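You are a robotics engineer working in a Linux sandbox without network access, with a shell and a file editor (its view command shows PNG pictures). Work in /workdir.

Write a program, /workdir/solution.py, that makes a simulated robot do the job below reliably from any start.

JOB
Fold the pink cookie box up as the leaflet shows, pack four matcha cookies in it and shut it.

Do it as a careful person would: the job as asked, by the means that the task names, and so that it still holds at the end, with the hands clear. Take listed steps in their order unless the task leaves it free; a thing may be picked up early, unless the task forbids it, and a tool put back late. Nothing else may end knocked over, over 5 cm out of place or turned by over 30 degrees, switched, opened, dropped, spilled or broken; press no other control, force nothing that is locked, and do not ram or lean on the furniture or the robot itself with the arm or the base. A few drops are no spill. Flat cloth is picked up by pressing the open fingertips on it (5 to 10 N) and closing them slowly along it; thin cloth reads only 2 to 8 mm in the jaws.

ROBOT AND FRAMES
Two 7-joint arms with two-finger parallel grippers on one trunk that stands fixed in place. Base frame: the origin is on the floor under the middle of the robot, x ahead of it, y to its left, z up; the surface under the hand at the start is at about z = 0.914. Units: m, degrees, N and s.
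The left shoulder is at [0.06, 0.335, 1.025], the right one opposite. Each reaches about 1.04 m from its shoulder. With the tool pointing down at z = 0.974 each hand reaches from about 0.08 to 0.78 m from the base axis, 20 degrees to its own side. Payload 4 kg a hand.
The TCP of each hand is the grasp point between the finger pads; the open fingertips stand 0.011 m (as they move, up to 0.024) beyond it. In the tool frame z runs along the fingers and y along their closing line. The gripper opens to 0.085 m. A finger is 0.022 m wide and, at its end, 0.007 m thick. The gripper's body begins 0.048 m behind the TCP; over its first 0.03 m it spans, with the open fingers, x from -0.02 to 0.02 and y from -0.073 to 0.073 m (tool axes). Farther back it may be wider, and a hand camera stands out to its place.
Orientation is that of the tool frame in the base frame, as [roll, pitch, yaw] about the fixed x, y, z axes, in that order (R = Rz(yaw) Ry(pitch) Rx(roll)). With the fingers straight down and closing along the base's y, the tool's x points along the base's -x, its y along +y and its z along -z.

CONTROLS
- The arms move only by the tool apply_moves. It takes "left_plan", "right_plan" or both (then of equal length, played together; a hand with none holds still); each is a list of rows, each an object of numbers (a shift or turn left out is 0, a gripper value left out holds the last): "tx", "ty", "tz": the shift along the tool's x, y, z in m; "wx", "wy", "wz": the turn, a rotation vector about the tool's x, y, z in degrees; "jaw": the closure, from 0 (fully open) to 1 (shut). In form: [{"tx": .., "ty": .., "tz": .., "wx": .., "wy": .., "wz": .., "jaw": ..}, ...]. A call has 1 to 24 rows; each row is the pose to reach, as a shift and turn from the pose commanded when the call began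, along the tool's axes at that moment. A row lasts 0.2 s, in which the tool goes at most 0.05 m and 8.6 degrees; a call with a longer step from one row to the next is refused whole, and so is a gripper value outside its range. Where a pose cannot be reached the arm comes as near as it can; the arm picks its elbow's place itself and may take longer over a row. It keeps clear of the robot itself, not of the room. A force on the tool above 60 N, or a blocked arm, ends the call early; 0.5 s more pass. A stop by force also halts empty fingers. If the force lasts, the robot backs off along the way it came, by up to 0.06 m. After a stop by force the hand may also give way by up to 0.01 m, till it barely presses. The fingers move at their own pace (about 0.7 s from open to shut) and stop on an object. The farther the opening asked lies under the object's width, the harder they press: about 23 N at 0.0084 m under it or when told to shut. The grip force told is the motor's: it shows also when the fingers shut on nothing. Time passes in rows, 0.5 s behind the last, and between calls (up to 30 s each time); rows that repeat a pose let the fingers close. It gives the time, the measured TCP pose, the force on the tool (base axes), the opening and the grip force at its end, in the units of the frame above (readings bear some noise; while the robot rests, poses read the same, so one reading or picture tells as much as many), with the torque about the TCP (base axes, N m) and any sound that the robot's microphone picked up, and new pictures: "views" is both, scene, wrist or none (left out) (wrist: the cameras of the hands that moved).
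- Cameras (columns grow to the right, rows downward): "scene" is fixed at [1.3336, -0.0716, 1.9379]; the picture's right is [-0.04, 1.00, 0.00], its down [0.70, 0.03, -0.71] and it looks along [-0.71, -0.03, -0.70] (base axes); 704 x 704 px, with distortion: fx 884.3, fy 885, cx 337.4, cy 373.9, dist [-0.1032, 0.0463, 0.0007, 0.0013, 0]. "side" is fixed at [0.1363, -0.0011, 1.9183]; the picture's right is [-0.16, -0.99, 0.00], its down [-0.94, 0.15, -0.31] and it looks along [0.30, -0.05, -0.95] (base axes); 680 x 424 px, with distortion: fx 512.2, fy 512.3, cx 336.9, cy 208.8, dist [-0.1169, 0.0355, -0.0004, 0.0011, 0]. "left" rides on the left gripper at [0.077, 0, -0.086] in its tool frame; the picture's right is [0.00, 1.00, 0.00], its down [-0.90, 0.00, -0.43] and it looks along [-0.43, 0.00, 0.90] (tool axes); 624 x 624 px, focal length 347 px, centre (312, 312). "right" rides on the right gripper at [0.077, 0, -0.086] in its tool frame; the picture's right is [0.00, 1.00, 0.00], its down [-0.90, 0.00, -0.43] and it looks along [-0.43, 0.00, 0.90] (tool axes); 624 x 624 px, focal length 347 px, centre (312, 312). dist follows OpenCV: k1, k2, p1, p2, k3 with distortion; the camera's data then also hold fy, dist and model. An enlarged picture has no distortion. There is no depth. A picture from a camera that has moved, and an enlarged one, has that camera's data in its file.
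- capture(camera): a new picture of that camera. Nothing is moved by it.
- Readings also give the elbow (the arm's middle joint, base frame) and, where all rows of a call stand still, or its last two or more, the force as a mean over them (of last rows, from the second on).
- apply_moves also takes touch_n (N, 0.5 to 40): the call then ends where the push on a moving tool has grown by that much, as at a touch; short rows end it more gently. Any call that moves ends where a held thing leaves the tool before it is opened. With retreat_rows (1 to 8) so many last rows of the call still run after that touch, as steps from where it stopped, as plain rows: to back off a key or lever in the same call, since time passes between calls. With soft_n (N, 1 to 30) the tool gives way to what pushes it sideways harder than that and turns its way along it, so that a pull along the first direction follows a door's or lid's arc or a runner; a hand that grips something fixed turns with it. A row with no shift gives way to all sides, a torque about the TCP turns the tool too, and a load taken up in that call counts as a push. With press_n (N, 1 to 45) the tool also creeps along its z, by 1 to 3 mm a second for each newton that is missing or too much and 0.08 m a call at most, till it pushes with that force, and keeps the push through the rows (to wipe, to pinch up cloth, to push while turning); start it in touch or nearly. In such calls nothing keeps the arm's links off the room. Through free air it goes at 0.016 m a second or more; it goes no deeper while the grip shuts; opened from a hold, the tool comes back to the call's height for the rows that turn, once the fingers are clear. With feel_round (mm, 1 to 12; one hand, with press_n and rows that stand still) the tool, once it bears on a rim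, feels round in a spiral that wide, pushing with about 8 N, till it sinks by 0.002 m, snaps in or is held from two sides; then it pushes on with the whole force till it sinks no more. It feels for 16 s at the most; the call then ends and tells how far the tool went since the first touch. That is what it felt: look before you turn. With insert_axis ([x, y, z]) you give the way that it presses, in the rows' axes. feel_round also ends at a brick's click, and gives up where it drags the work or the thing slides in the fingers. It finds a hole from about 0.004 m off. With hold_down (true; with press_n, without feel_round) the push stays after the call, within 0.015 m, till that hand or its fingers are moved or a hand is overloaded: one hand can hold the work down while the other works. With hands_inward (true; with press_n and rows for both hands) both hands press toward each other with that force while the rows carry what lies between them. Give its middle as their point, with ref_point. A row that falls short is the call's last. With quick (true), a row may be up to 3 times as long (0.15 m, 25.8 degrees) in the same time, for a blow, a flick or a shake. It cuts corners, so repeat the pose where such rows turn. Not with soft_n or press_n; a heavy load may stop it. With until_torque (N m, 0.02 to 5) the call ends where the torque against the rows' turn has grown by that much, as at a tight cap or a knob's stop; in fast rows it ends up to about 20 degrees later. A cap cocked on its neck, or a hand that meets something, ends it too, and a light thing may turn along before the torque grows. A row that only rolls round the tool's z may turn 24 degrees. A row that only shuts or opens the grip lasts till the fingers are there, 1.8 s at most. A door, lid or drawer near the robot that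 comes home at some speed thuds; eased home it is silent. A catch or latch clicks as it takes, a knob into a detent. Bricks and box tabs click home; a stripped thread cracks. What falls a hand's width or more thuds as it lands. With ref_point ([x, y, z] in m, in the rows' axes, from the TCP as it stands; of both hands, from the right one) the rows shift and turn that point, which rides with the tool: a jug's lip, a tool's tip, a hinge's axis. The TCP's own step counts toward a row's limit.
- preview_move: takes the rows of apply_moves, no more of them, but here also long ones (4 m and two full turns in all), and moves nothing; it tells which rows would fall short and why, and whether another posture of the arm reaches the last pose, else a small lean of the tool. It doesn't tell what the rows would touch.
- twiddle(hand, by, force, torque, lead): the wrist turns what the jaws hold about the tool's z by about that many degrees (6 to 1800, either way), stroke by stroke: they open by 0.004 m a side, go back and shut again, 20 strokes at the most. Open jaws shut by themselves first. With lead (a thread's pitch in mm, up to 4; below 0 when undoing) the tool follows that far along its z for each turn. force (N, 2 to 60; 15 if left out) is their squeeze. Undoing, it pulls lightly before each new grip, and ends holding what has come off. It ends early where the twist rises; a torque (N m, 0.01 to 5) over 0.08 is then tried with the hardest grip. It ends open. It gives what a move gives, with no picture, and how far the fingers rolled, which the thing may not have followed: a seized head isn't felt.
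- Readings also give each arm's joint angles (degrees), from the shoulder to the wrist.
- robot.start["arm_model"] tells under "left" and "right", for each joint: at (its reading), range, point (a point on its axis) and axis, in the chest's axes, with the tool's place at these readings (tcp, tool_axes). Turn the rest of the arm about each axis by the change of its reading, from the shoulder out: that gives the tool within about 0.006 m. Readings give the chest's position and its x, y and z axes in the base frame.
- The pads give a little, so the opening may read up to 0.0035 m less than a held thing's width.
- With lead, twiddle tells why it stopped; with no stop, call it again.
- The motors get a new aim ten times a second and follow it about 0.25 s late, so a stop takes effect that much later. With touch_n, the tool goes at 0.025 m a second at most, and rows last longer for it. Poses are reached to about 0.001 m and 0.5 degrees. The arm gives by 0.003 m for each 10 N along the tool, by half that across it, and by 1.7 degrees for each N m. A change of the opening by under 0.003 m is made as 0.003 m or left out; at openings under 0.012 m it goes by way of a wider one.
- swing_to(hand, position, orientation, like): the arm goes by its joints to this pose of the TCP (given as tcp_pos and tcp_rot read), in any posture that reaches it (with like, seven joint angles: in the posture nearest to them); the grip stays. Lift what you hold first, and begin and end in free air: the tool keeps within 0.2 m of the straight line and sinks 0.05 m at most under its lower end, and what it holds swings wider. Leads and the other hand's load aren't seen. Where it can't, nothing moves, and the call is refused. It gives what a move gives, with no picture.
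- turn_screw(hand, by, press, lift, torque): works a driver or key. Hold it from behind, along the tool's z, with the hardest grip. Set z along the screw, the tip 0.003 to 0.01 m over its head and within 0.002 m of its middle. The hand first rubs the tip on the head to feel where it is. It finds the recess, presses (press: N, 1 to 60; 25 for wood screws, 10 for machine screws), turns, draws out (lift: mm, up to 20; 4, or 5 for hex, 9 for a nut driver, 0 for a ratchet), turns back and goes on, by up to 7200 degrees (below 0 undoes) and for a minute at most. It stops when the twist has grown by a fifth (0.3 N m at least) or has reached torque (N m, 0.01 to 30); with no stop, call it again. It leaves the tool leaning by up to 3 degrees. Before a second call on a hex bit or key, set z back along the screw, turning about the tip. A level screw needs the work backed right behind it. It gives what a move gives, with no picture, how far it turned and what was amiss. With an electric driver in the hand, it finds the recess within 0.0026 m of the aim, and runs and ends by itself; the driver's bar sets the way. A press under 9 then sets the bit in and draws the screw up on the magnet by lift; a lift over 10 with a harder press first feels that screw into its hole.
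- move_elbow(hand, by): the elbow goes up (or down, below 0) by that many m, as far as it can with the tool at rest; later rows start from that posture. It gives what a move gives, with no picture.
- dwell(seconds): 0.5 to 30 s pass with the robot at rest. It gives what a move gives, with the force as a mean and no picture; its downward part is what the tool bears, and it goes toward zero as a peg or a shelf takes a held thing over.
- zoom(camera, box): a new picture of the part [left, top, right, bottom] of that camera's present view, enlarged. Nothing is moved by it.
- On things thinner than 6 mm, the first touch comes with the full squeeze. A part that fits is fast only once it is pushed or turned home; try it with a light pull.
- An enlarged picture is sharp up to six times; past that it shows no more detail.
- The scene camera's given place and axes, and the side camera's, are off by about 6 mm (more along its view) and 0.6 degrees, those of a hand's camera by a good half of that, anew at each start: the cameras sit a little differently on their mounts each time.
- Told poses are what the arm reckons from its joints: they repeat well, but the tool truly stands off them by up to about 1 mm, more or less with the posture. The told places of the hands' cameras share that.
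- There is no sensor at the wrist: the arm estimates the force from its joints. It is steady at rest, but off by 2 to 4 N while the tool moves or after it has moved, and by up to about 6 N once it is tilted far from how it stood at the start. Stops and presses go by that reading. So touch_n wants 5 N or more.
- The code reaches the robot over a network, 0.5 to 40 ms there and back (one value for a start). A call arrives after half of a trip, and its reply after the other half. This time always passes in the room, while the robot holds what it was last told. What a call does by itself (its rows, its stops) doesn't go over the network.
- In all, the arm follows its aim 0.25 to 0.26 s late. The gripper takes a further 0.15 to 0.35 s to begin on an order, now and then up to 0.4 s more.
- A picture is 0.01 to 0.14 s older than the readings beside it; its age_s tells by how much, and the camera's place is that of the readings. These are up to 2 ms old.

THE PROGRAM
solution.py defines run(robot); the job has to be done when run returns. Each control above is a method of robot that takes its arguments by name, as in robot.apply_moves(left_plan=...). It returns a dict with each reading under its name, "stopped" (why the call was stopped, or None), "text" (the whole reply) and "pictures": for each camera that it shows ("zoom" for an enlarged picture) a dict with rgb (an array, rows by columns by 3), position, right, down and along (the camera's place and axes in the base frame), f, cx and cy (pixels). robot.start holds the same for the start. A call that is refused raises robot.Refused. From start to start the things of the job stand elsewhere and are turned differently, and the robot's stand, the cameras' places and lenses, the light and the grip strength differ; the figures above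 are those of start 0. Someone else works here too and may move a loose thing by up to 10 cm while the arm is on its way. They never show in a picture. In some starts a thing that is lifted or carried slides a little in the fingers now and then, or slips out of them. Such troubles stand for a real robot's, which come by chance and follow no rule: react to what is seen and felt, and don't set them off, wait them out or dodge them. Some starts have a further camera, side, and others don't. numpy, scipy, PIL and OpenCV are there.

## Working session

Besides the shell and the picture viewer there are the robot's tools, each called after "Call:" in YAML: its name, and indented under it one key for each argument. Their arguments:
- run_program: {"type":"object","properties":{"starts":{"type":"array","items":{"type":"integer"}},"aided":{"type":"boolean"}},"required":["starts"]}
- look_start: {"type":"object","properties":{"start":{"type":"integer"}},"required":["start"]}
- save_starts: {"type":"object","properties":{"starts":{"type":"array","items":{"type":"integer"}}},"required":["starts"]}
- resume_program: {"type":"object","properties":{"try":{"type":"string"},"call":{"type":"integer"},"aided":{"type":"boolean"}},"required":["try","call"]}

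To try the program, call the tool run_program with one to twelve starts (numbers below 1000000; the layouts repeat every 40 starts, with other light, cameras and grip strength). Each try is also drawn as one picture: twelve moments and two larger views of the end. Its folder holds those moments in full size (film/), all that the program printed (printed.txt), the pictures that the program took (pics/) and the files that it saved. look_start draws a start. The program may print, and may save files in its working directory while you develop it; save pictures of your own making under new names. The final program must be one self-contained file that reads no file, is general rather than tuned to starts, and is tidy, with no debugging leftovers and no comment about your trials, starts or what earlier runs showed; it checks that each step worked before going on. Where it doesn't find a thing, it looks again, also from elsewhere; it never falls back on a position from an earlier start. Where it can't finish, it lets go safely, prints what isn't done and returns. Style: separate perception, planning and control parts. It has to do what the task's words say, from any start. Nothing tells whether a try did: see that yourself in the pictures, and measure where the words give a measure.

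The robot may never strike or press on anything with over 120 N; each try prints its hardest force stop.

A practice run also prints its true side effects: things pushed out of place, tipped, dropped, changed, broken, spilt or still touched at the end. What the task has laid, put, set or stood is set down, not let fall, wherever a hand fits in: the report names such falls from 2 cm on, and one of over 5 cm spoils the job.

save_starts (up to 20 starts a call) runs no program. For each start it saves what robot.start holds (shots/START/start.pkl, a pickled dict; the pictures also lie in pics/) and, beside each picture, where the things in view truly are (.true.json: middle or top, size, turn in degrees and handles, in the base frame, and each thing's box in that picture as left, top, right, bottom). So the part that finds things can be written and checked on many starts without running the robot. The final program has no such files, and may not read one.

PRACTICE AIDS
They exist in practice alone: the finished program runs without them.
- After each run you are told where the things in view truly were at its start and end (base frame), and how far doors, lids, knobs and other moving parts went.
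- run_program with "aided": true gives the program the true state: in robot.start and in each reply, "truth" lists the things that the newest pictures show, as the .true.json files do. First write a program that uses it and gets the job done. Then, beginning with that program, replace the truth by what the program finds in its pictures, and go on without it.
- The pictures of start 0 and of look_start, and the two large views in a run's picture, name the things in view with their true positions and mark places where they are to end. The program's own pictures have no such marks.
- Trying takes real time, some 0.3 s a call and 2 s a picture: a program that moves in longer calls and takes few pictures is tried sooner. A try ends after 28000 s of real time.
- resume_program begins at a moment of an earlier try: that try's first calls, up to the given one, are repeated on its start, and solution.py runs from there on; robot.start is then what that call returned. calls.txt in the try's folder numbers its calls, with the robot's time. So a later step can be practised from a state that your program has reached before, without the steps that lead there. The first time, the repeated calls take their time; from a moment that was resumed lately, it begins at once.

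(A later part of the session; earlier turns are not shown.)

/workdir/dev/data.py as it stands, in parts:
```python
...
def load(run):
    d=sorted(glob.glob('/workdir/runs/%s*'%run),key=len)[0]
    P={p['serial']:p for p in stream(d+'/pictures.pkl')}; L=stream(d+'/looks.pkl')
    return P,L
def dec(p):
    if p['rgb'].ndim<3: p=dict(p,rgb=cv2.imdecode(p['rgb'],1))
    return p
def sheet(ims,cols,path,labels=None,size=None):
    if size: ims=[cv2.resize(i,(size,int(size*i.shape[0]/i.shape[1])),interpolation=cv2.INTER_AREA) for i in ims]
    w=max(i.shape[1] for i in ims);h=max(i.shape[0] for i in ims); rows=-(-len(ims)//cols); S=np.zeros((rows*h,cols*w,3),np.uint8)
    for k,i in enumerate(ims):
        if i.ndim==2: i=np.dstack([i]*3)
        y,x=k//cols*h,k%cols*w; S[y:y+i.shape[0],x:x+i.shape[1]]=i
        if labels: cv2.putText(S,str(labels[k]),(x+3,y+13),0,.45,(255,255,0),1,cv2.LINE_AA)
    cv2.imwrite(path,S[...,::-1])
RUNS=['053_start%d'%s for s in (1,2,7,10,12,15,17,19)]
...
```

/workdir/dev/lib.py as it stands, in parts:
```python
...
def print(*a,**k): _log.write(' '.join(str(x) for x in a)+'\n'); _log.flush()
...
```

```bash
cd /workdir && cat src/c_plan.py src/d_control.py
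```

```text
# ======================================================================================
# Planning: hand poses and paths in the box frame, and where to put the box
# ======================================================================================

class Way(NamedTuple):
    pose: np.ndarray
    opening: float


def hand_pose(tip, yaw, lean=(0, 0), opening=0.0, contact=(0, 0)):
    """The tool pose that puts a point at the fingertips on `tip`.

    At yaw 0 the jaws close along Y and the camera is at -X. `lean` tilts the wrist toward X
    and Y. `contact` is the point's place in X and Y beside the middle of the fingertips.
    """
    tilt = turn((-lean[1], lean[0], 0))
    rotation = tilt @ turn((0, 0, yaw)) @ FINGERS_DOWN
    return frame(rotation, tip - tilt @ (*contact, 0) - rotation[:, 2] * finger_length(opening))


def backed_off(pose, distance):
    return pose @ shift(z=-distance)


def steps(start, end, size):
    return np.linspace(start, end, int(np.ceil(abs(end - start) / size)) + 1)


def easiest(arm, box, paths):
    """The first of the paths that the arm reaches with a bent elbow, else the last."""
    for path in paths:
        if all(arm.reaches(box.frame @ pose) for pose in path[::4] + path[-1:]):
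            break
    return path


def eased(arm, pose, pivot=None):
    """A pose in the base frame, tilted toward the shoulder as far as the arm needs to reach it."""
    pivot = apply(pose, (0, 0, 20)) if pivot is None else np.asarray(pivot)
    axis = np.cross((0, 0, 1), arm.points[0] - pivot)
    for angle in range(0, 45, 4):
        leaning = turn_about(pivot, axis / np.linalg.norm(axis) * angle) @ pose
        if arm.reaches(leaning):
            return leaning
    return pose


def view_pose(arm, x, y, height, yaw):
    """A pose from which the hand's camera looks past the fingers at a spot on the counter."""
    tip = (x + 45 * cos(yaw), y + 45 * sin(yaw), COUNTER_Z + height)
    return eased(arm, hand_pose(tip, yaw), (x, y, COUNTER_Z))


# Views of the flat blank: a spot beside its middle, a height and a yaw. They differ in yaw and
# height, so that they tell where each camera sits on its hand.
SURVEY = {RIGHT: ((0, -90, 220, -90), (0, -60, 130, -180), (0, -30, 220, -270)),
          LEFT: ((0, 90, 220, 90), (0, 60, 130, 270), (0, 190, 240, 180))}


def parking(hand, box):
    """Where a hand waits, out of the other's way."""
    if hand == LEFT:
        return hand_pose((330, 430, COUNTER_Z + 150), 150)
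    return hand_pose((340, min(-330, box.y - 280) if box else -330, COUNTER_Z + 230), -130)


class EdgeStroke(NamedTuple):
    """The side of the shut fingers picks a flat panel up by its edge and pushes it over."""
    panel: str
    length: float
    along: float            # the place along the crease where it is picked up
    drift: float            # how far the fingers wander along the crease, away from the other hand
    yaw: float
    hand: str = RIGHT
    force: float = 14.0     # on the edge; 0 for a row of panels, which curls and so sets the force itself
    ajar: float = 48.0      # how far it is picked up

    @property
    def outward(self):
        return np.array([*PANELS[self.panel].outward, 0.0])

    def _hinge(self, wander=0.0):
        return np.array([*PANELS[self.panel].hinge, 0.0]) + np.abs(PANELS[self.panel].axis) * (self.along + wander)

    def beside(self, reach, height, wander=0.0):
        """The fingers' side `reach` outside the crease, their tips at `height`."""
        return hand_pose(self._hinge(wander) + self.outward * (reach + PAD_WIDTH / 2) + (0, 0, height), self.yaw)

    def outside(self, angle):
        """Clear of the panel's edge, and low enough to push it."""
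        return self.beside(self.length * cos(angle) + 7, max(4.0, self.length * sin(angle) - 15))

    def lifting(self, angle, rock=0.0, twist=1.0):
        """The fingers at the edge of the rising panel.

        They rock on one corner, so that the other takes the edge up by friction. Twisting then
        hands the edge over to the low corner's side, where it can't slip off.
        """
        along = np.abs(PANELS[self.panel].axis)
        bite = 5.0 if self.force else np.interp(angle, (5, 30), (3.5, 9))
        pose = self.beside(self.length * cos(angle) - bite, self.length * sin(angle) - 1)
        corner = apply(pose, (0, 0, finger_length(0))) - self.outward * PAD_WIDTH / 2 - along * PAD_THICKNESS
        sense = np.cross(self.outward, along)[2]
        return (turn_about(corner, np.cross(along, (0, 0, 1)) * rock)
                @ turn_about(corner, (0, 0, 5 * sense * twist)) @ pose)

    def pushing(self, angle, overlap=11.0):
        overlap += np.interp(angle, (40, 80), (3, 0))
        wander = self.drift * np.clip((angle - 50) / 50, 0, 1)
        bite = np.interp(angle, (15, 30, 60), (3, 6, 2)) - CARD / 2 * sin(angle)
        if angle < 90:      # the edge bears on the fingers' side; later their tips bear on the face
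            return self.beside(self.length * cos(angle) - bite, max(0.0, self.length * sin(angle) - overlap), wander)
        radius = self.length - overlap
        return self.beside(radius * cos(angle) - bite, radius * sin(angle) + CARD / 2 * (1 - cos(angle)), wander)


EDGE_STROKES = {stroke.panel: stroke for stroke in (
    EdgeStroke("near side", WALL, -10, -35, -180), EdgeStroke("far side", WALL, -20, -25, -180),
    EdgeStroke("front wall", WALL + WALL_TOP + INNER_WALL, 0, 0, 270, LEFT, force=0.0, ajar=78.0),
    EdgeStroke("flap", FLAP, 0, 0, -270),
    EdgeStroke("near wing", WING, -243, 0, -180), EdgeStroke("far wing", WING, -243, 0, -180))}


def ear_pose(box, ear, angle, lean, gap=0.0):
    """The shut fingers against the outside of an ear that stands at `angle`."""
    side = PANELS[ear].parent
    sx, sy = PANELS[side].outward[0], PANELS[ear].outward[1]
    pose = box.folded({ear: angle}).panel_frames()[ear]
    up, normal = pose[:3, 0] * sx, pose[:3, 2]
    spot = apply(pose, (sx * HALF_X, sy * (EAR_Y + 42), CARD / 2))
    tip = spot + up * (22 - spot[2] + max(0.0, 0.7 * (spot[2] - CARD / 2))) / up[2]
    finger = block((-PAD_WIDTH / 2, PAD_WIDTH / 2), (-PAD_THICKNESS, PAD_THICKNESS), (0, -28))
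    depth = (finger @ hand_pose(tip, 180, (0, lean))[:3, :3].T @ normal).max() + CARD / 2 + gap
    level = normal * (1, 1, 0)
    return hand_pose(tip - level * depth / (level @ normal), 180, (0, lean))


def on_front_ears(height):
    """The wide open fingers, one over each front ear."""
    return hand_pose((0, EAR_Y, height), 270, opening=MAX_OPENING)


PINCH_OPENING = 35.0
PINCH = hand_pose((-HALF_X - 0.5, 0, 14), -90)       # the fingers astride the near side


def tray_tip(angle):
    """The motion that tips the tray over its back crease."""
    return turn_about((0, -HALF_Y, CARD / 2), (angle, 0, 0))


def tray_push(angle, lean, gap=0.0):
    """The fingertips on the outside of the front wall, where they tip the tray by friction."""
    normal = tray_tip(angle)[:3, 1]
    corners = block((-PAD_WIDTH / 2, PAD_WIDTH / 2), (-PAD_THICKNESS, PAD_THICKNESS), (0,))
    stand_off = (corners @ hand_pose((0, 0, 0), 180, lean)[:3, :3].T @ normal).max()
    bite = np.interp(angle, (0, 90), (7, 4))
    return hand_pose(apply(tray_tip(angle), (0, HALF_Y + CARD / 2 + stand_off - bite + gap, 27)), 180, lean)


def tray_press(angle):
    """The fingertips on the base of the tipped tray."""
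    return hand_pose(apply(tray_tip(angle), (0, -25, CARD + 2)), -270, (0, -10), contact=(0, PAD_WIDTH / 2 * min(1, angle / 10)))


def astride(inner, outer, opening=None):
    """Jaws that close along Y, with a fingertip on each of two points (y, z)."""
    span = np.subtract(outer, inner)
    opening = opening or np.hypot(*span)
    lean = max(0.0, np.degrees(np.arctan2(-span[1], span[0])))
    return Way(hand_pose((0, *inner), 180, (0, lean), opening, (0, -opening / 2)), opening)


def wall_lift(angle, opening):
    """The back of the inner finger under the front wall and the panels that it carries."""
    radial, normal = np.array([cos(angle), sin(angle)]), np.array([sin(angle), -cos(angle)])
    if angle < 70:
        spot = 107 * radial - 18 * np.array([sin(20), cos(20)])
    else:
        spot = 90 * radial
    y, z = spot + CARD / 2 * normal + (HALF_Y, CARD / 2)
    return hand_pose((0, y, z), 180, (0, 20), opening, (0, -opening / 2 - PAD_THICKNESS))


def wall_roll(angle):
    """The inner finger rolls the inner wall by `angle` from upright; the outer one backs the front wall."""
    top = min(96.0, max(angle / 2, angle - 14))
    crease = np.array([HALF_Y - WALL_TOP * sin(top), WALL + CARD / 2 + WALL_TOP * cos(top)])
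    if angle > 156:         # the tabs drag on the base; the finger slides up the wall, which lifts them
        crease = np.array([75.3, CARD - 52 * cos(angle)])
    radius = np.interp(angle, (100, 150, 160, 180), (33, 41, 41, 33))
    spot = crease + radius * np.array([-sin(angle), cos(angle)]) + CARD / 2 * np.array([cos(angle), sin(angle)])
    if angle < 100:
        return Way(hand_pose((0, *spot), 180, (0, 20), 55, (0, -55 / 2 - PAD_THICKNESS)), 55)
    return astride(spot, (HALF_Y + CARD / 2 + (angle < 175), min(33.0, spot[1])))


def wall_gather(gap):
    """Wide jaws over a front wall that is already curled; the outer finger stands it up."""
    return Way(hand_pose((0, HALF_Y + CARD / 2 + gap, 30), 180, (0, 40), 80, (0, 40)), 80)


def lid_point(back, lid, radius, outside=CARD / 2):
    """(y, z) of a point on the lid's outside, `radius` from its crease."""
    slope = back + lid
    return (np.array([-HALF_Y, CARD / 2]) + WALL * np.array([-cos(back), sin(back)])
            + radius * np.array([-cos(slope), sin(slope)]) - outside * np.array([sin(slope), cos(slope)]))


def lid_push(back, lid, radius=LID - 16, gap=0.0):
    """The shut fingers behind the lid, which they raise by its end and then push over."""
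    if back + lid < 75:
        y, z = lid_point(back, lid, LID) + 16 * np.array([sin(25), -cos(25)])
    else:
        y, z = lid_point(back, lid, radius)
    return hand_pose((0, y - gap, z), -270, (0, -25), contact=(0, PAD_WIDTH / 2))


STOP_OPENING = 70.0


def wall_stop(end, gap=0.0):
    """The open fingers just outside the front (+1) or back (-1) wall, so that the box can't slide."""
    spot = (0, end * (HALF_Y + CARD / 2 + 0.5 + gap), 32)
    return hand_pose(spot, 90, (0, 40 if end > 0 else -25), STOP_OPENING, (0, -end * PAD_WIDTH / 2))


def lid_tuck(lid, flap, radius=20.0, opening=None):
    """One fingertip on the lid and the other on the flap, `radius` under their crease."""
    slope = 90 - lid - flap
    on_flap = (lid_point(90, lid, LID, 0) + radius * np.array([cos(slope), sin(slope)])
               + CARD / 2 * np.array([-sin(slope), cos(slope)]))
    return astride(lid_point(90, lid, LID - 25), on_flap, opening=opening)


class Slot(NamedTuple):
    """A cookie's place. The jaws close along the diagonal, and the wrist leans away from the walls."""
    x: float
    y: float
    yaw: float
    lean: float             # toward the camera


SLOTS = (Slot(28, -31, 135, -11), Slot(-28, -31, 225, 11), Slot(28, 25, 225, -11), Slot(-28, 25, 135, 5))
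# The grip is asked 3 to 4 mm under a cookie's width: nearer to it, the jaws drive on and dent it.
COOKIE_OPENING, COOKIE_GRIP, COOKIE_RELEASE = 66.0, 45.2, 56.0


def cookie_pose(foot, yaw, lean):
    """The fingers round the upper part of a cookie whose underside is centred on `foot`."""
    tip = np.add(foot, (0, 0, 7.5))
    return hand_pose(tip, yaw, (-lean * cos(yaw), -lean * sin(yaw)), 2 * COOKIE_RADIUS)


def distance_to_box(box, points):
    """How far points on the counter lie outside the box as it is seen from above."""
    hulls = [cv2.convexHull(corners[:, :2].astype(np.float32)) for corners in box.panel_corners().values()]
    return np.array([min(-cv2.pointPolygonTest(hull, (float(x), float(y)), True) for hull in hulls)
                     for x, y, *_ in points])


def choose_grasp(arm, cookie, lean, others, box, counter):
    """Yaw and lean of the reachable grasp on a cookie that leaves the most room round the hand."""
    def room(pose):
        parts = [apply(pose, part) for part in hand_blocks(COOKIE_OPENING)]
        tips, knuckles = np.vstack([part[:4] for part in parts[0:4:2]]), np.vstack(parts[0:4:2])
        whole = np.vstack(parts)
        gaps = [distance_to_box(box, knuckles).min(), counter.room_behind(whole).min()]
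        gaps += [np.linalg.norm((tips - other)[:, :2], axis=1).min() - COOKIE_RADIUS for other in others]
        return min(15.0, *gaps)

    options = []
    for more in (0, 8, 16):
        for yaw in range(30, 300, 15):
            pose = cookie_pose(cookie, yaw, lean + more * np.sign(lean))
            if arm.reaches(shift(z=25) @ pose):
                options.append((room(pose) - more / 2 - abs(yaw - 165) / 100, yaw, lean + more * np.sign(lean)))
    if not options:
        raise JobError("a cookie lies out of reach")
    return max(options)[1:]


def between(box, goal, share):
    return box.moved(share * (goal.x - box.x), share * (goal.y - box.y), share * (goal.yaw - box.yaw))


def plan_slide(box, counter, cookies, y, least_y, margin):
    """Places that take the box to where both hands reach all round it, without pushing a cookie.

    It ends at `y` or as near as leaves `margin` to the cookies, and room for the finger that
    picks up the front wall. Where no way is free, the freest is taken.
    """
    def gaps(place):
        return distance_to_box(place, cookies).min(initial=np.inf) - COOKIE_RADIUS

    def finger_gap(place):
        finger = (place.frame @ EDGE_STROKES["front wall"].outside(0))[:3, 3]
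        distances = [np.linalg.norm((cookie - finger)[:2]) for cookie in cookies if place["front wall"] < 20]
        return min(distances, default=np.inf) - COOKIE_RADIUS - 18

    best = None
    x = np.clip(480, counter.edge + 95, counter.edge + 150)
    for end in (replace(box, x=x, y=value, yaw=0.0) for value in steps(y, least_y, 10)):
        for route in ([end], [replace(box, y=min(end.y, box.y)), end]):
            passed = [between(a, b, share) for a, b in zip([box] + route, route) for share in (0.25, 0.5, 0.75, 1)]
            room = min(*map(gaps, passed), gaps(end) - margin, finger_gap(end))
            if room >= 0:
                return route
            if best is None or room > best[0] + 2:
                best = room, route
    return best[1]


def is_near(box, goal):
    return abs(box.yaw) < 5 and -7 < box.x - goal.x < 20 and -18 < box.y - goal.y < 6


def carried(box, local, actual):
    """The box, moved along with a hand that holds it at the pose `local` in its frame."""
    pose = actual @ inverse(local)
    return replace(box, x=pose[0, 3], y=pose[1, 3], yaw=np.degrees(np.arctan2(pose[1, 0], pose[0, 0])))


def sort_cookies(arm, box, cookies):
    """The free slots, and the cookies that are in none.

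    Strays in the box come first, then the farthest: the first slot suits a wrist that leans far.
    """
    def rank(cookie):
        return np.abs(apply(inverse(box.frame), cookie)).max() < HALF_Y, np.linalg.norm(cookie - arm.points[0])

    free, loose = list(SLOTS), []
    for cookie in sorted(cookies, key=rank, reverse=True):
        x, y, _ = apply(inverse(box.frame), cookie)
        taken = [slot for slot in free if np.hypot(x - slot.x, y - slot.y) < 12]
        if taken:
            free.remove(taken[0])
        else:
            loose.append(cookie)
    return free, loose


def is_shut(box):
    return box["back wall"] > 80 and box["back wall"] + box["lid"] > 175

# ======================================================================================
# Control
# ======================================================================================

FAST, STEADY, SLOW, CREEP = 40.0, 12.0, 6.0, 3.0      # mm a row
MAX_ROWS, MAX_TURN = 24, 8.0
SWIVEL = {LEFT: -3.0, RIGHT: 8.0}                      # both elbows keep toward the robot's left
YAW_MIDDLE = {LEFT: 160.0, RIGHT: -160.0}              # of the range of each wrist


def split_rotation(hand, rotation):
    """A tool's rotation as a tilt (a rotation vector) and a yaw within the wrist's range."""
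    axis = np.cross((0, 0, -1), rotation[:, 2])
    tilt = axis / (np.linalg.norm(axis) + 1e-12) * np.degrees(np.arccos(np.clip(-rotation[2, 2], -1, 1)))
    level = turn(-tilt) @ rotation @ FINGERS_DOWN
    yaw = np.degrees(np.arctan2(level[1, 0], level[0, 0]))
    return np.array([*tilt, (yaw - YAW_MIDDLE[hand] + 180) % 360 - 180 + YAW_MIDDLE[hand]])


def rows_between(hand, start, end, step):
    """Poses from after `start` up to `end`, each within a row's reach of the last."""
    a, b = (np.r_[pose[:3, 3], split_rotation(hand, pose[:3, :3])] for pose in (start, end))
    angle = np.linalg.norm(b[3:6] - a[3:6]) + abs(b[6] - a[6])
    count = max(1, int(np.ceil(max(np.linalg.norm(b[:3] - a[:3]) / step, angle / MAX_TURN))))
    return [frame(turn(v[3:6]) @ turn((0, 0, v[6])) @ FINGERS_DOWN, v[:3]) for v in np.linspace(a, b, count + 1)[1:]]


class Arms:
    """Moves the hands, one at a time, through poses in the base frame."""

    def __init__(self, robot):
        self.robot = robot
        self.reading = robot.start
        self.models = {hand: ArmModel(robot.start, hand) for hand in (LEFT, RIGHT)}
        self.aim = {hand: self.pose(hand) for hand in (LEFT, RIGHT)}
        self.heard = ""

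    # ---- Readings

    def pose(self, hand):
        rotation = Rotation.from_euler("xyz", self.reading[f"{hand}_tcp_rot"], degrees=True)
        return frame(rotation.as_matrix(), np.array(self.reading[f"{hand}_tcp_pos"]) * 1000)

    def opening(self, hand):
        return float(np.clip(self.reading[f"{hand}_opening"] * 1000, 0, MAX_OPENING))

    def holds(self, hand, width):
        return -1.7 < self.opening(hand) - width < 3

    def tip(self, hand):
        return apply(self.pose(hand), (0, 0, finger_length(self.opening(hand))))

    def force(self, hand):
        return np.array(self.reading[f"{hand}_force"])

    def angles(self, hand):
        return np.array(self.reading[f"{hand}_joint angles"])

    def outline(self):
        """Convex parts that enclose both arms and hands."""
        parts = []
        for hand, model in self.models.items():
            parts += [apply(self.pose(hand), part) for part in hand_blocks(self.opening(hand))]
            joints = model.forward(self.angles(hand))[1][[1, 3, 5, 6]]
            girth = block((-50, 50), (-50, 50), (-50, 50))
            parts += [np.vstack([a + girth, b + girth]) for a, b in zip(joints[:2], joints[1:3])]
            parts.append(apply(self.pose(hand), block((-47, 47), (-47, 47), (-150, -330))))
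        return parts

    def picture(self, camera):
        return self.robot.capture(camera=camera)["pictures"][camera]

    # ---- Moves

    def _note(self, reply):
        self.reading = reply
        self.heard += reply.get("heard") or ""

    def resync(self, hand):
        """Take the measured pose for the commanded one; true when nothing pushes on the hand."""
        self.aim[hand] = self.pose(hand)

    def _play(self, hand, poses, opening=None, **options):
        rows = []
        for pose in poses:
            change = inverse(self.aim[hand]) @ pose
            values = np.r_[change[:3, 3] / 1000, turn_vector(change[:3, :3])]
            rows.append(dict(zip(("tx", "ty", "tz", "wx", "wy", "wz"), values.tolist())))
            if opening is not None:
                rows[-1]["jaw"] = float(np.clip(1 - opening / MAX_OPENING, 0, 1))
        self._note(self.robot.apply_moves(**{f"{hand}_plan": rows}, **options))
        self.aim[hand] = poses[-1]

    def follow(self, hand, path, step=FAST, opening=None, pause=0, holding=None):
        """Go through the poses. Returns False if a held thing, `holding` wide, is lost on the way."""
        rows = []
        for start, end in zip([self.aim[hand]] + path, path):
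            rows += rows_between(hand, start, end, step)
        rows += rows[-1:] * pause
        setbacks = 0
        while rows:
            self._play(hand, rows[:MAX_ROWS], opening)
            if holding and not self.holds(hand, holding):
                self.resync(hand)
                return False
            stopped = self.reading["stopped"] or ""
            short = re.search(r"out of reach[^:]*: row (\d+)", self.reading["text"])
            if not stopped and not short:
                rows = rows[MAX_ROWS:]
                continue
            self.resync(hand)
            setbacks += 1
            if stopped and "left the tool" not in stopped or setbacks > 4:
                raise JobError(f"the {hand} hand can't go on ({stopped or 'out of reach'})")
            # Card that slid off a fingertip, or a corner cut short, is no reason to stop.
            row = short or re.search(r"row (\d+)", stopped)
            rest = rows[min(int(row.group(1)) if row else 0, len(rows) - 1):]
            if np.linalg.norm(rest[0][:3, 3] - self.aim[hand][:3, 3]) < 3 and len(rest) == 1 and short:
                break
            rows = rows_between(hand, self.aim[hand], rest[0], step) + rest[1:]
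        return True

    def grip(self, hand, opening):
        self.follow(hand, [self.aim[hand]], opening=opening, pause=4)

    def wait(self, seconds):
        self._note(self.robot.dwell(seconds=seconds))

    def press(self, hand, direction, force, path, hold_down=False):
        """Keep pushing along `direction` while going through the poses, one a row."""
        axis = self.aim[hand][:3, :3].T @ direction
        self._play(hand, path, press_n=force, insert_axis=axis.tolist(), hold_down=hold_down)
        self.resync(hand)

    def centre_wrist(self, hand):
        """Roll the tool till the last joint is in the middle of its range."""
        axis = self.models[hand].forward(self.angles(hand))[2][6] @ self.aim[hand][:3, :3]
        roll = -self.angles(hand)[6] * np.sign(axis[2])
        self._play(hand, [self.aim[hand] @ frame(turn((0, 0, a))) for a in np.linspace(0, roll, 12)[1:]], 0)

    def set_elbow(self, hand, swivel, slack):
        """Bring the elbow round, in free air, if it has wandered."""
        if abs(self.angles(hand)[2] - swivel) < slack:
            return
        angles = self.models[hand].posture(self.pose(hand), swivel)
        if angles is None:
            return
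        try:
            self._note(self.robot.swing_to(hand=hand, position=list(self.reading[f"{hand}_tcp_pos"]),
                                           orientation=list(self.reading[f"{hand}_tcp_rot"]), like=angles.tolist()))
        except self.robot.Refused:
            return
        self.resync(hand)

    def raised(self, hand, pose, height):
        return eased(self.models[hand], shift(z=max(0.0, height - pose[2, 3])) @ pose)

    def rise(self, hand, height, step=FAST):
        """Go straight up till the TCP is at `height`."""
        if height > self.aim[hand][2, 3] + 1:
            self.follow(hand, [self.raised(hand, self.aim[hand], height)], step)

    def travel(self, hand, goal, height, opening=None, swivel=None):
        """Go up till the TCP is at `height`, across, and down to a pose in free air."""
        self.rise(hand, height)
        self.set_elbow(hand, SWIVEL[hand], 20)
        path = [self.raised(hand, goal, level) for level in ([height, 0] if height > goal[2, 3] else [0])]
        self.follow(hand, path, opening=opening, pause=1)
        self.resync(hand)
        self.set_elbow(hand, SWIVEL[hand] if swivel is None else swivel, 12)
```

```bash
cd /workdir && cat build.sh dev/hooks.py dev/oracle.py dev/data.py; ls runs | tail -30; ls runs/053_start7 | head -30
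```

```text
#!/bin/bash
# build.sh final | dev | oracle [extra file]
cd /workdir
case $1 in
 final) cat src/*.py > solution.py;;
 dev) cat src/*.py dev/hooks.py dev/watch.py $2 > solution.py;;
 oracle) cat src/*.py dev/hooks.py dev/oracle.py $2 > solution.py;;
esac
python3 -m py_compile solution.py && wc -l solution.py


# ---------------- development hooks ----------------
import sys, pickle, time, traceback
_log = open('log.txt', 'w')
def log(*a): _log.write(' '.join(str(x) for x in a) + '\n'); _log.flush()
def short(n): return n.replace(' wing','wg').replace('near','n').replace('far','f') if 'wing' in n else ''.join(w[0] for w in n.split()) if ' ' in n else n
EDGES = {(445,-122):300,(653,-160):450,(612,-110):450,(488,-47):350,(518,-110):350,(512,-203):350,(480,-193):350,(417,-109):300,(527,-97):350,(465,-210):250,(591,-133):450,(479,-3):300,(483,-129):250,(503,-89):350,(635,-144):400,(606,-231):400,(530,-106):400,(535,-112):300,(496,-177):300,(535,-197):350}
PIVOT = {'near side':(-76.5,0),'far side':(76.5,0),'back wall':(0,-81.6),'front wall':(0,81.6),'lid':(0,-131.6),'flap':(0,-284.6),'wall top':(0,131.6),'inner wall':(0,138.2)}
def tname(n):
    n = n.replace('pink cookie box', '').strip().replace('right', 'near').replace('left', 'far').replace('lid wing', 'wing').replace('lid flap', 'flap')
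    return n or 'base'
def true_box(things, prior):
    T = {tname(t['name']): t for t in things if 'pink' in t['name']}
    folds = {n: float(t['now']) for n, t in T.items() if 'now' in t}
    box = (prior or Box(0, 0, 0)).folded(folds)
    if 'base' in T and box.tipped and 'back wall' not in folds: box = box.folded({'back wall': T['base']['tilt']})
    F = box.panel_frames(); A = []; B = []
    for n, t in T.items():
        if n in PIVOT and n not in ('flap', 'inner wall', 'wall top') or n == 'flap' and box['lid'] < 8 and 'lid' in folds and 'back wall' in folds:
            A.append(apply(F[n], (*PIVOT[n], 1.5))[:2]); B.append(np.array(t['pivot'][:2]) * 1000)
        if n == 'base': A.append(apply(F[n], (0, 0, 1.5))[:2]); B.append(np.array(t['centre'][:2]) * 1000)
    if not A: return None, folds
    A = np.array(A); B = np.array(B); a = A - A.mean(0); b = B - B.mean(0)
    yaws = [np.degrees(np.arctan2(*(-np.array(T[n]['axis'][:2]))[::-1])) for n in ('back wall', 'lid', 'flap') if n in T and False]
    y0 = T['base']['yaw'] % 360 - 180 if 'base' in T else box.yaw
    w = (a * a).sum(); yaw = np.degrees(np.arctan2((a[:, 0] * b[:, 1] - a[:, 1] * b[:, 0]).sum(), (a * b).sum())) if w > 1 else y0
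    yaw = (yaw * w + y0 * 3000) / (w + 3000)
    o = B.mean(0) - turn((0, 0, yaw))[:2, :2] @ A.mean(0)
    return replace(box, x=o[0], y=o[1], yaw=yaw), folds
def where():
    f = sys._getframe(); names = []
    while f:
        if isinstance(f.f_locals.get('self'), Job) and f.f_code.co_name not in ('go', 'look', '<genexpr>'): names.append(f.f_code.co_name)
        f = f.f_back
    return '/'.join(names[::-1][-2:])
def describe(box, names=None):
    return '(%.1f %.1f %.1f) ' % (box.x, box.y, box.yaw) + ' '.join('%s=%.0f' % (short(n), v) for n, v in box.folds.items() if (n in names if names is not None else abs(v) > .5))
_note0 = Arms._note
def _note(self, reply):
    _note0(self, reply)
    extra = [l[:150] for l in reply['text'].split('\n') if 'out of reach' in l or 'stopped' in l or 'short' in l]
    if extra or reply.get('heard'): log('   !', '%.0f' % reply['time_s'], where(), reply.get('heard') or '', *extra)
    f = max(np.linalg.norm(reply[h + '_force']) for h in (LEFT, RIGHT))
    _trace.write(repr((round(reply['time_s'], 1), where(), [(np.round(self.tip(h), 1).tolist(), np.round(self.force(h), 1).tolist(), round(self.opening(h), 1) + 1j * round(reply[h + '_grip_force'], 1), np.round(self.angles(h)).astype(int).tolist()) for h in (LEFT, RIGHT)])) + '\n'); _trace.flush()
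Arms._note = _note; _trace = open('trace.txt', 'w')
_picture0 = Arms.picture
def _picture(self, camera):
    r = self.robot.capture(camera=camera); p = r['pictures'][camera]
    p['truth'] = r.get('truth') or []; p['name'] = camera; p['outline'] = self.outline(); p['serial'] = _picture.n = getattr(_picture, 'n', 0) + 1
    p['reading'] = {k: v for k, v in self.reading.items() if k.startswith(('left_', 'right_', 'time'))}
    pickle.dump({**p, 'rgb': cv2.imencode('.png', np.asarray(p['rgb']))[1]}, _pics); _pics.flush()
    return p
Arms.picture = _picture; _pics = open('pictures.pkl', 'wb'); _looks = open('looks.pkl', 'wb')
def record(kind, eyes, pictures, prior, extra=None):
    pickle.dump(dict(kind=kind, where=where(), serials=[p['serial'] for p in pictures], prior=prior and vars(prior), result=eyes.box and vars(eyes.box), extra=extra, t=eyes.arms.reading['time_s']), _looks); _looks.flush()
def things_of(pictures): return [t for p in pictures for t in p['truth']]
class Eyes(Eyes):
    def view(self, camera): return self.arms.picture(camera)
    def find_blank(self, views):
        self.box = true_box(things_of(views), None)[0]; record('find', self, views, None)
        if not hasattr(self, 'first'): self.first = self.box
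        return self.box is not None
    def calibrate(self, views):
        prior = self.box; self.box = true_box(things_of(views), prior)[0]; record('calibrate', self, views, prior); log('survey', describe(self.box)); return True
    def measure_counter(self, views):
        e = min(EDGES.items(), key=lambda kv: np.hypot(kv[0][0] - self.first.x, kv[0][1] - self.first.y))[1]; self.counter = Counter(e, e + 370)
    def spot_cookies(self, views):
        for t in things_of(views):
            if t['name'] == 'matcha cookie':
                c = np.array([*t['centre'][:2], t['foot_top_z'][0]]) * 1000
                self.cookies = [o for o in self.cookies if np.linalg.norm(o - c) > 40] + [c]
        self.cookies = self.cookies[-4:]
        record('cookies', self, views, self.box, [c.tolist() for c in self.cookies]); log('cookies', where(), [np.round(apply(inverse(self.box.frame), c)).astype(int).tolist() for c in self.cookies])
    def track(self, views, unsure):
        prior = self.box; box, folds = true_box(things_of(views), prior)
        if box is None or any(n not in folds for n in unsure) and len(views) < 3: return False
        self.box = box; record('track', self, views, prior, unsure)
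        ch = [n for n in box.folds if n in unsure or abs(box[n] - prior[n]) > 2.5]
        log('%.0f' % self.arms.reading['time_s'], where(), describe(box, ch), *['%s?' % n for n in unsure if n not in folds]); return True
import sys,pickle,glob,numpy as np,cv2
sys.path.insert(0,'/workdir')
def stream(path):
    out=[];f=open(path,'rb')
    while True:
        try: out.append(pickle.load(f))
        except (EOFError,pickle.UnpicklingError): return out
def load(run):
    d=sorted(glob.glob('/workdir/runs/%s*'%run),key=len)[0]
    P={p['serial']:p for p in stream(d+'/pictures.pkl')}; L=stream(d+'/looks.pkl')
    return P,L
def dec(p):
    if p['rgb'].ndim<3: p=dict(p,rgb=cv2.imdecode(p['rgb'],1))
    return p
def sheet(ims,cols,path,labels=None,size=None):
    if size: ims=[cv2.resize(i,(size,int(size*i.shape[0]/i.shape[1])),interpolation=cv2.INTER_AREA) for i in ims]
    w=max(i.shape[1] for i in ims);h=max(i.shape[0] for i in ims); rows=-(-len(ims)//cols); S=np.zeros((rows*h,cols*w,3),np.uint8)
    for k,i in enumerate(ims):
        if i.ndim==2: i=np.dstack([i]*3)
        y,x=k//cols*h,k%cols*w; S[y:y+i.shape[0],x:x+i.shape[1]]=i
        if labels: cv2.putText(S,str(labels[k]),(x+3,y+13),0,.45,(255,255,0),1,cv2.LINE_AA)
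    cv2.imwrite(path,S[...,::-1])
RUNS=['053_start%d'%s for s in (1,2,7,10,12,15,17,19)]
RUNS2=['045_start%d'%s for s in (9,11,14,6)]+['034_start0']
036_start9
037_start9
038_start9
039_start9
040_start9
041_start9
042_start9
043_start9
044_start9
045_start1
045_start11
045_start14
045_start15
045_start6
045_start9
046_start9
047_start9
048_start9
049_start9
050_start9
051_start9
052_start9
053_start1
053_start10
053_start12
053_start15
053_start17
053_start19
053_start2
053_start7
calls.txt
film
film.png
log.txt
looks.pkl
pics
pictures.pkl
printed.txt
solution.py
trace.txt
```

```bash
cd /workdir && cat runs/053_start7/log.txt | cut -c1-220; python3 - <<'E'
import sys; sys.path.insert(0,'dev')
from data import *
P,L=load('053_start7')
for l in L: print(l['kind'],l['where'],l['serials'],[P[s]['name'][0:2] for s in l['serials']],l['extra'] if l['kind']=='track' else '')
E
```

```text
survey (417.0 -108.9 17.8) 
cookies survey [[74, 268, 0], [138, 190, 0], [150, 349, 0], [263, 228, 0]]
55 hold/approach (417.0 -109.0 17.7) 
65 fold_by_edge/approach (418.0 -110.0 17.7) 
76 fold_sides/fold_by_edge (420.6 -110.4 18.4) ns=22
106 fold_sides/fold_by_edge (422.4 -111.0 19.0) nbe=-13 ns=87 nfe=-13
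119 pinch/approach (420.6 -110.0 19.0) 
130 fold_sides/put_in_place (449.4 -109.4 0.3) 
140 hold/approach (449.4 -109.4 0.3) 
148 fold_by_edge/approach (449.6 -109.6 0.3) 
160 fold_sides/fold_by_edge (448.8 -111.0 -0.8) fs=26
188 fold_sides/fold_by_edge (448.8 -111.6 -0.9) fbe=-14 fs=87 ffe=-14
189 fold_ear/approach (448.8 -111.8 -0.8) 
204 fold_ears/fold_ear (449.4 -112.0 -0.9) fbe=91 fs=81
206 fold_ear/approach (449.4 -111.9 -0.9) 
221 fold_ears/fold_ear (449.6 -112.4 -1.1) nbe=91 ns=81
223 hold/approach (449.6 -112.4 -1.1) 
232 fold_ear/approach (450.4 -112.2 -1.0) 
247 fold_ears/fold_ear (450.8 -112.1 -0.8) ffe=86
249 fold_ear/approach (451.1 -112.1 -0.8) 
264 fold_ears/fold_ear (451.6 -111.8 -0.9) nfe=88
269 level_ears/approach (451.8 -111.8 -0.8) 
277 fold_front_wall/level_ears (451.8 -111.8 -0.8) ns=88 fs=88
278 fold_by_edge/approach (451.8 -111.8 -0.8) 
295 fold_front_wall/fold_by_edge (452.2 -111.8 -0.8) fw=38 wt=8
300 roll_front_wall/approach (452.4 -111.8 -0.6) 
328 fold_front_wall (452.6 -111.2 -0.3) fs=90 fw=90 wt=78 ffe=90 iw=101
   ! 332 fold_front_wall/latch_front_wall click, click
348 pinch/approach (451.6 -112.0 -0.2) wt=93 iw=87
358 fold_back_wall/put_in_place (449.8 -88.8 0.0) 
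363 hold/approach (449.8 -88.7 -0.1) 
371 fold_back_wall/approach (450.0 -88.6 0.0) 
394 fold_back_wall (450.0 -88.4 0.0) bw=39
403 hold/approach (450.5 -88.6 -0.3) 
414 fold_by_edge/approach (450.4 -89.3 -0.1) 
427 fold_flap_and_wings/fold_by_edge (450.6 -89.3 -0.2) flap=26
444 fold_flap_and_wings/fold_by_edge (450.7 -89.5 -0.1) flap=61
448 fold_by_edge/approach (450.7 -89.5 -0.1) 
461 fold_flap_and_wings/fold_by_edge (451.3 -90.5 0.1) nwg=22
480 fold_flap_and_wings/fold_by_edge (451.1 -90.7 0.4) nwg=98
482 fold_by_edge/approach (451.1 -90.7 0.4) 
495 fold_flap_and_wings/fold_by_edge (451.8 -91.5 -0.1) fwg=27
515 fold_flap_and_wings/fold_by_edge (452.5 -91.7 -0.3) fwg=97
529 lower_tray/approach (451.9 -91.4 -0.2) 
540 lower_tray (451.9 -90.4 -0.2) bw=40
cookies pack_cookies/look_for_cookies [[-47, 259, 0], [39, 204, 0], [0, 359, 0], [145, 279, 0]]
cookies pick_cookie/look_for_cookies [[-47, 259, 0], [39, 204, 0], [0, 359, 0], [145, 279, 0]]
557 pack_cookies/place_cookie (451.8 -90.4 -0.2) 
cookies pack_cookies/look_for_cookies [[27, -31, 3], [39, 205, 0], [0, 359, 0], [-47, 259, 0]]
cookies pick_cookie/look_for_cookies [[27, -31, 3], [39, 205, 0], [0, 359, 0], [-47, 259, 0]]
573 pack_cookies/place_cookie (451.8 -90.4 -0.2) 
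cookies pack_cookies/look_for_cookies [[27, -31, 3], [-28, -31, 3], [0, 359, 0], [-47, 259, 0]]
cookies pick_cookie/look_for_cookies [[27, -31, 3], [-28, -31, 3], [0, 359, 0], [-47, 259, 0]]
   ! 589 pack_cookies/place_cookie  stopped in row 14 (left hand): the held thing left the tool; the commanded pose is now the measured one
cookies pack_cookies/look_for_cookies [[27, -31, 3], [-28, -31, 3], [31, 112, 0], [-47, 259, 0]]
cookies pick_cookie/look_for_cookies [[27, -31, 3], [-28, -31, 3], [31, 112, 0], [-47, 259, 0]]
606 pack_cookies/place_cookie (451.8 -90.4 -0.2) 
cookies pack_cookies/look_for_cookies [[27, -31, 3], [-28, -31, 3], [28, 24, 3], [-47, 259, 0]]
cookies pick_cookie/look_for_cookies [[27, -31, 3], [-28, -31, 3], [28, 24, 3], [-47, 259, 0]]
624 pack_cookies/place_cookie (451.8 -90.4 -0.2) 
cookies pack_cookies/look_for_cookies [[27, -31, 3], [-28, -31, 3], [28, 24, 3], [-28, 24, 3]]
635 stop_box/approach (451.8 -90.4 -0.1) 
644 bend_lid/approach (451.8 -90.4 -0.1) 
672 shut_lid/take_over_lid (451.8 -89.1 0.1) lid=71 bw=89
692 shut_lid/tuck_lid (451.8 -86.8 0.1) lid=87 bw=87 flap=91
717 shut_lid (451.6 -86.9 0.2) lid=94 bw=88 flap=86
find survey/search [1, 2, 3, 4] ['sc', 'ri', 'le', 'si'] 
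calibrate survey [5, 6, 7, 8, 9, 10, 11, 12] ['ri', 'ri', 'ri', 'le', 'le', 'le', 'sc', 'si'] 
cookies survey [5, 6, 7, 8, 9, 10, 11, 12] ['ri', 'ri', 'ri', 'le', 'le', 'le', 'sc', 'si'] 
track hold/approach [13] ['le'] []
track fold_by_edge/approach [14] ['ri'] []
track fold_sides/fold_by_edge [15, 16] ['ri', 'sc'] ['near side']
track fold_sides/fold_by_edge [17, 18] ['ri', 'sc'] ['near side', 'near front ear', 'near back ear']
track pinch/approach [19] ['ri'] []
track fold_sides/put_in_place [20] ['ri'] []
track hold/approach [21] ['le'] []
track fold_by_edge/approach [22] ['ri'] []
track fold_sides/fold_by_edge [23, 24] ['ri', 'sc'] ['far side']
track fold_sides/fold_by_edge [25, 26] ['ri', 'sc'] ['far side', 'far front ear', 'far back ear']
track fold_ear/approach [27] ['ri'] []
track fold_ears/fold_ear [28, 29] ['ri', 'sc'] ['far back ear']
track fold_ear/approach [30] ['ri'] []
track fold_ears/fold_ear [31, 32] ['ri', 'sc'] ['near back ear']
track hold/approach [33] ['ri'] []
track fold_ear/approach [34] ['le'] []
track fold_ears/fold_ear [35, 36] ['le', 'sc'] ['far front ear']
track fold_ear/approach [37] ['le'] []
track fold_ears/fold_ear [38, 39] ['le', 'sc'] ['near front ear']
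track level_ears/approach [40] ['le'] []
track fold_front_wall/level_ears [41, 42] ['le', 'sc'] ['near side', 'far side']
track fold_by_edge/approach [43] ['le'] []
track fold_front_wall/fold_by_edge [44, 45] ['le', 'sc'] ['front wall']
track roll_front_wall/approach [46] ['le'] []
track fold_front_wall [47, 48] ['le', 'sc'] ['front wall', 'wall top', 'inner wall']
track pinch/approach [49] ['ri'] []
track fold_back_wall/put_in_place [50] ['ri'] []
track hold/approach [51] ['ri'] []
track fold_back_wall/approach [52] ['le'] []
track fold_back_wall [53, 54] ['le', 'sc'] ['back wall']
track hold/approach [55] ['le'] []
track fold_by_edge/approach [56] ['ri'] []
track fold_flap_and_wings/fold_by_edge [57, 58] ['ri', 'sc'] ['flap']
track fold_flap_and_wings/fold_by_edge [59, 60] ['ri', 'sc'] ['flap']
track fold_by_edge/approach [61] ['ri'] []
track fold_flap_and_wings/fold_by_edge [62, 63] ['ri', 'sc'] ['near wing']
track fold_flap_and_wings/fold_by_edge [64, 65] ['ri', 'sc'] ['near wing']
track fold_by_edge/approach [66] ['ri'] []
track fold_flap_and_wings/fold_by_edge [67, 68] ['ri', 'sc'] ['far wing']
track fold_flap_and_wings/fold_by_edge [69, 70] ['ri', 'sc'] ['far wing']
track lower_tray/approach [71] ['ri'] []
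track lower_tray [72, 73] ['ri', 'sc'] ['back wall']
cookies pack_cookies/look_for_cookies [74, 75] ['le', 'sc'] 
cookies pick_cookie/look_for_cookies [76] ['le'] 
track pack_cookies/place_cookie [77] ['le'] []
cookies pack_cookies/look_for_cookies [78, 79] ['le', 'sc'] 
cookies pick_cookie/look_for_cookies [80] ['le'] 
track pack_cookies/place_cookie [81] ['le'] []
cookies pack_cookies/look_for_cookies [82, 83] ['le', 'sc'] 
cookies pick_cookie/look_for_cookies [84] ['le'] 
cookies pack_cookies/look_for_cookies [85, 86] ['le', 'sc'] 
cookies pick_cookie/look_for_cookies [87] ['le'] 
track pack_cookies/place_cookie [88] ['le'] []
cookies pack_cookies/look_for_cookies [89, 90] ['le', 'sc'] 
cookies pick_cookie/look_for_cookies [91] ['le'] 
track pack_cookies/place_cookie [92] ['le'] []
cookies pack_cookies/look_for_cookies [93, 94] ['le', 'sc'] 
track stop_box/approach [95] ['le'] []
track bend_lid/approach [96] ['ri'] []
track shut_lid/take_over_lid [97, 98] ['le', 'sc'] ['back wall', 'lid']
track shut_lid/tuck_lid [99, 100] ['le', 'sc'] ['back wall', 'lid', 'flap']
track shut_lid [101, 102, 103, 104, 105] ['le', 'sc', 'sc', 'ri', 'si'] ['back wall', 'lid']
```

```bash
cd /workdir && python3 - <<'E'
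import sys; sys.path.insert(0,'dev')
from data import *
ims=[];lab=[]
for r in RUNS:
    P,L=load(r)
    for s in L[0]['serials']:
        if P[s]['name']=='scene': ims.append(dec(P[s])['rgb']); lab.append(r)
sheet(ims,4,'/tmp/a.png',lab,480)
E
```

```text
(no output)
```

View /tmp/a.png

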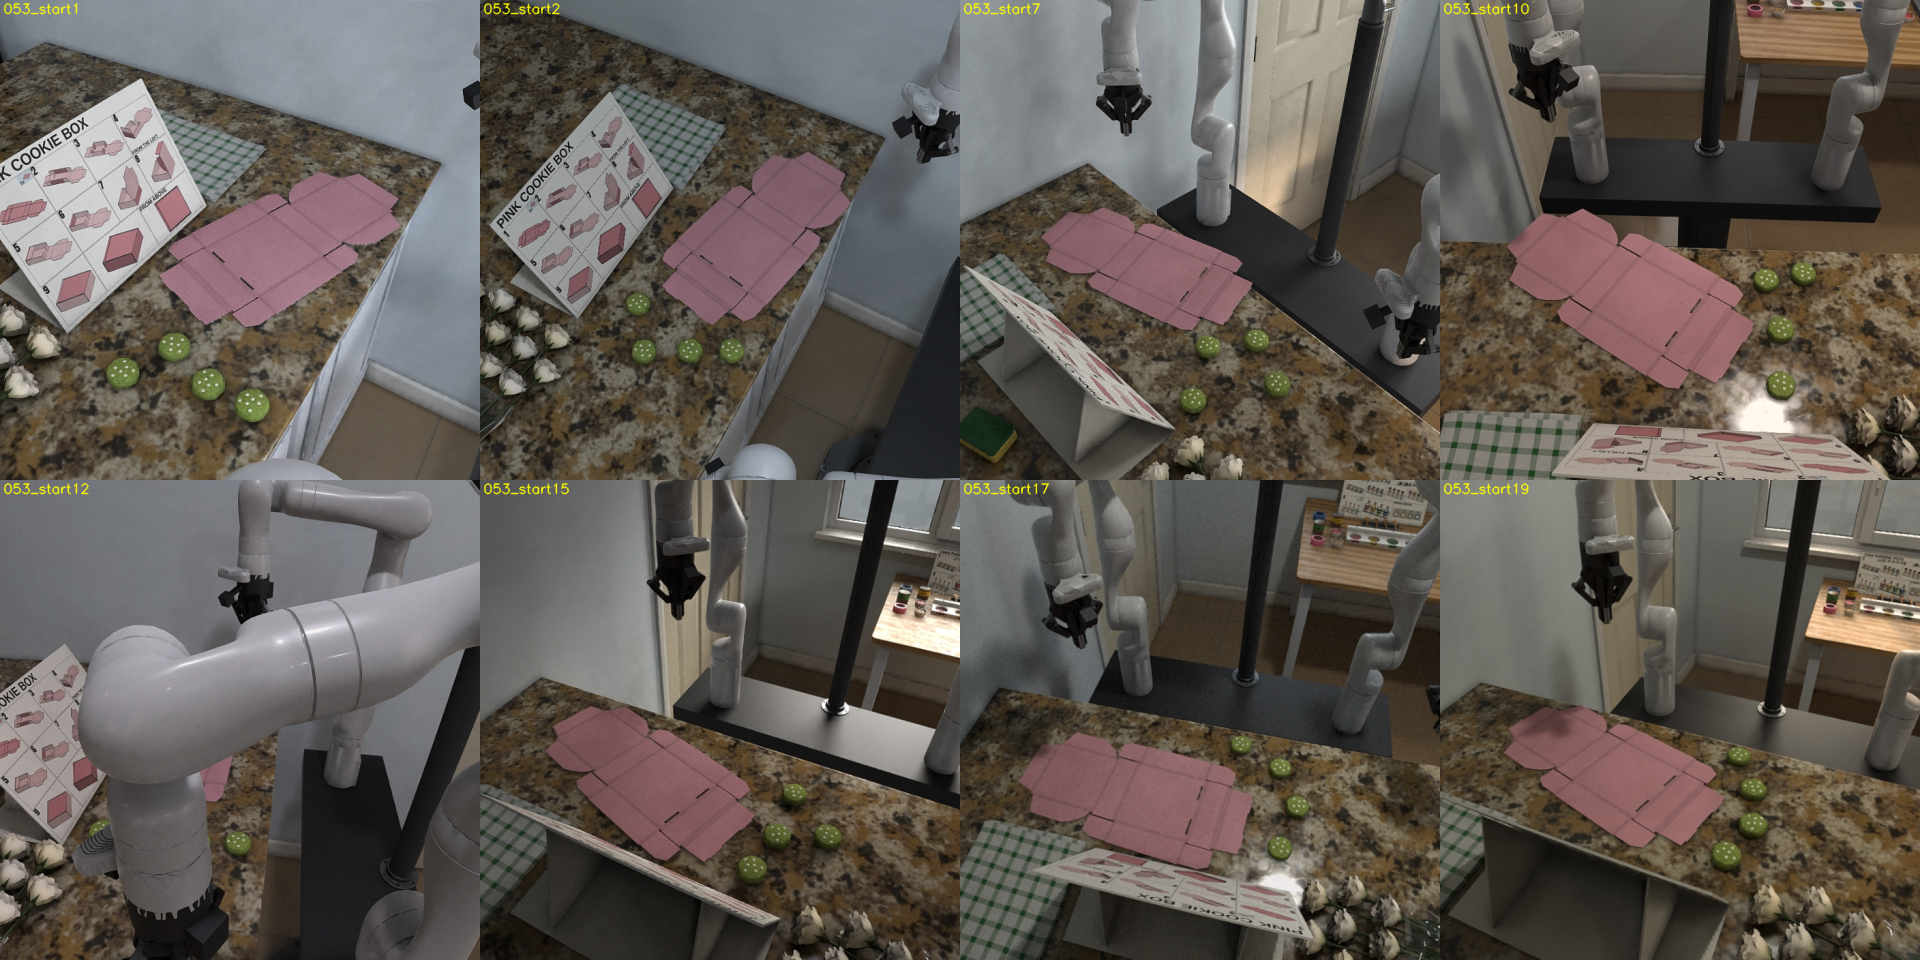

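```bash
cd /workdir && python3 - <<'E'
import sys; sys.path.insert(0,'dev')
from data import *
ims=[];lab=[]
for r in (RUNS[0],RUNS[2],RUNS[4],RUNS[6]):
    P,L=load(r)
    l=[l for l in L if l['kind']=='calibrate'][0]
    for s in l['serials'][:6]:
        ims.append(dec(P[s])['rgb']); lab.append(r[4:]+P[s]['name'])
sheet(ims,6,'/tmp/a.png',lab,330)
E
```

```text
(no output)
```

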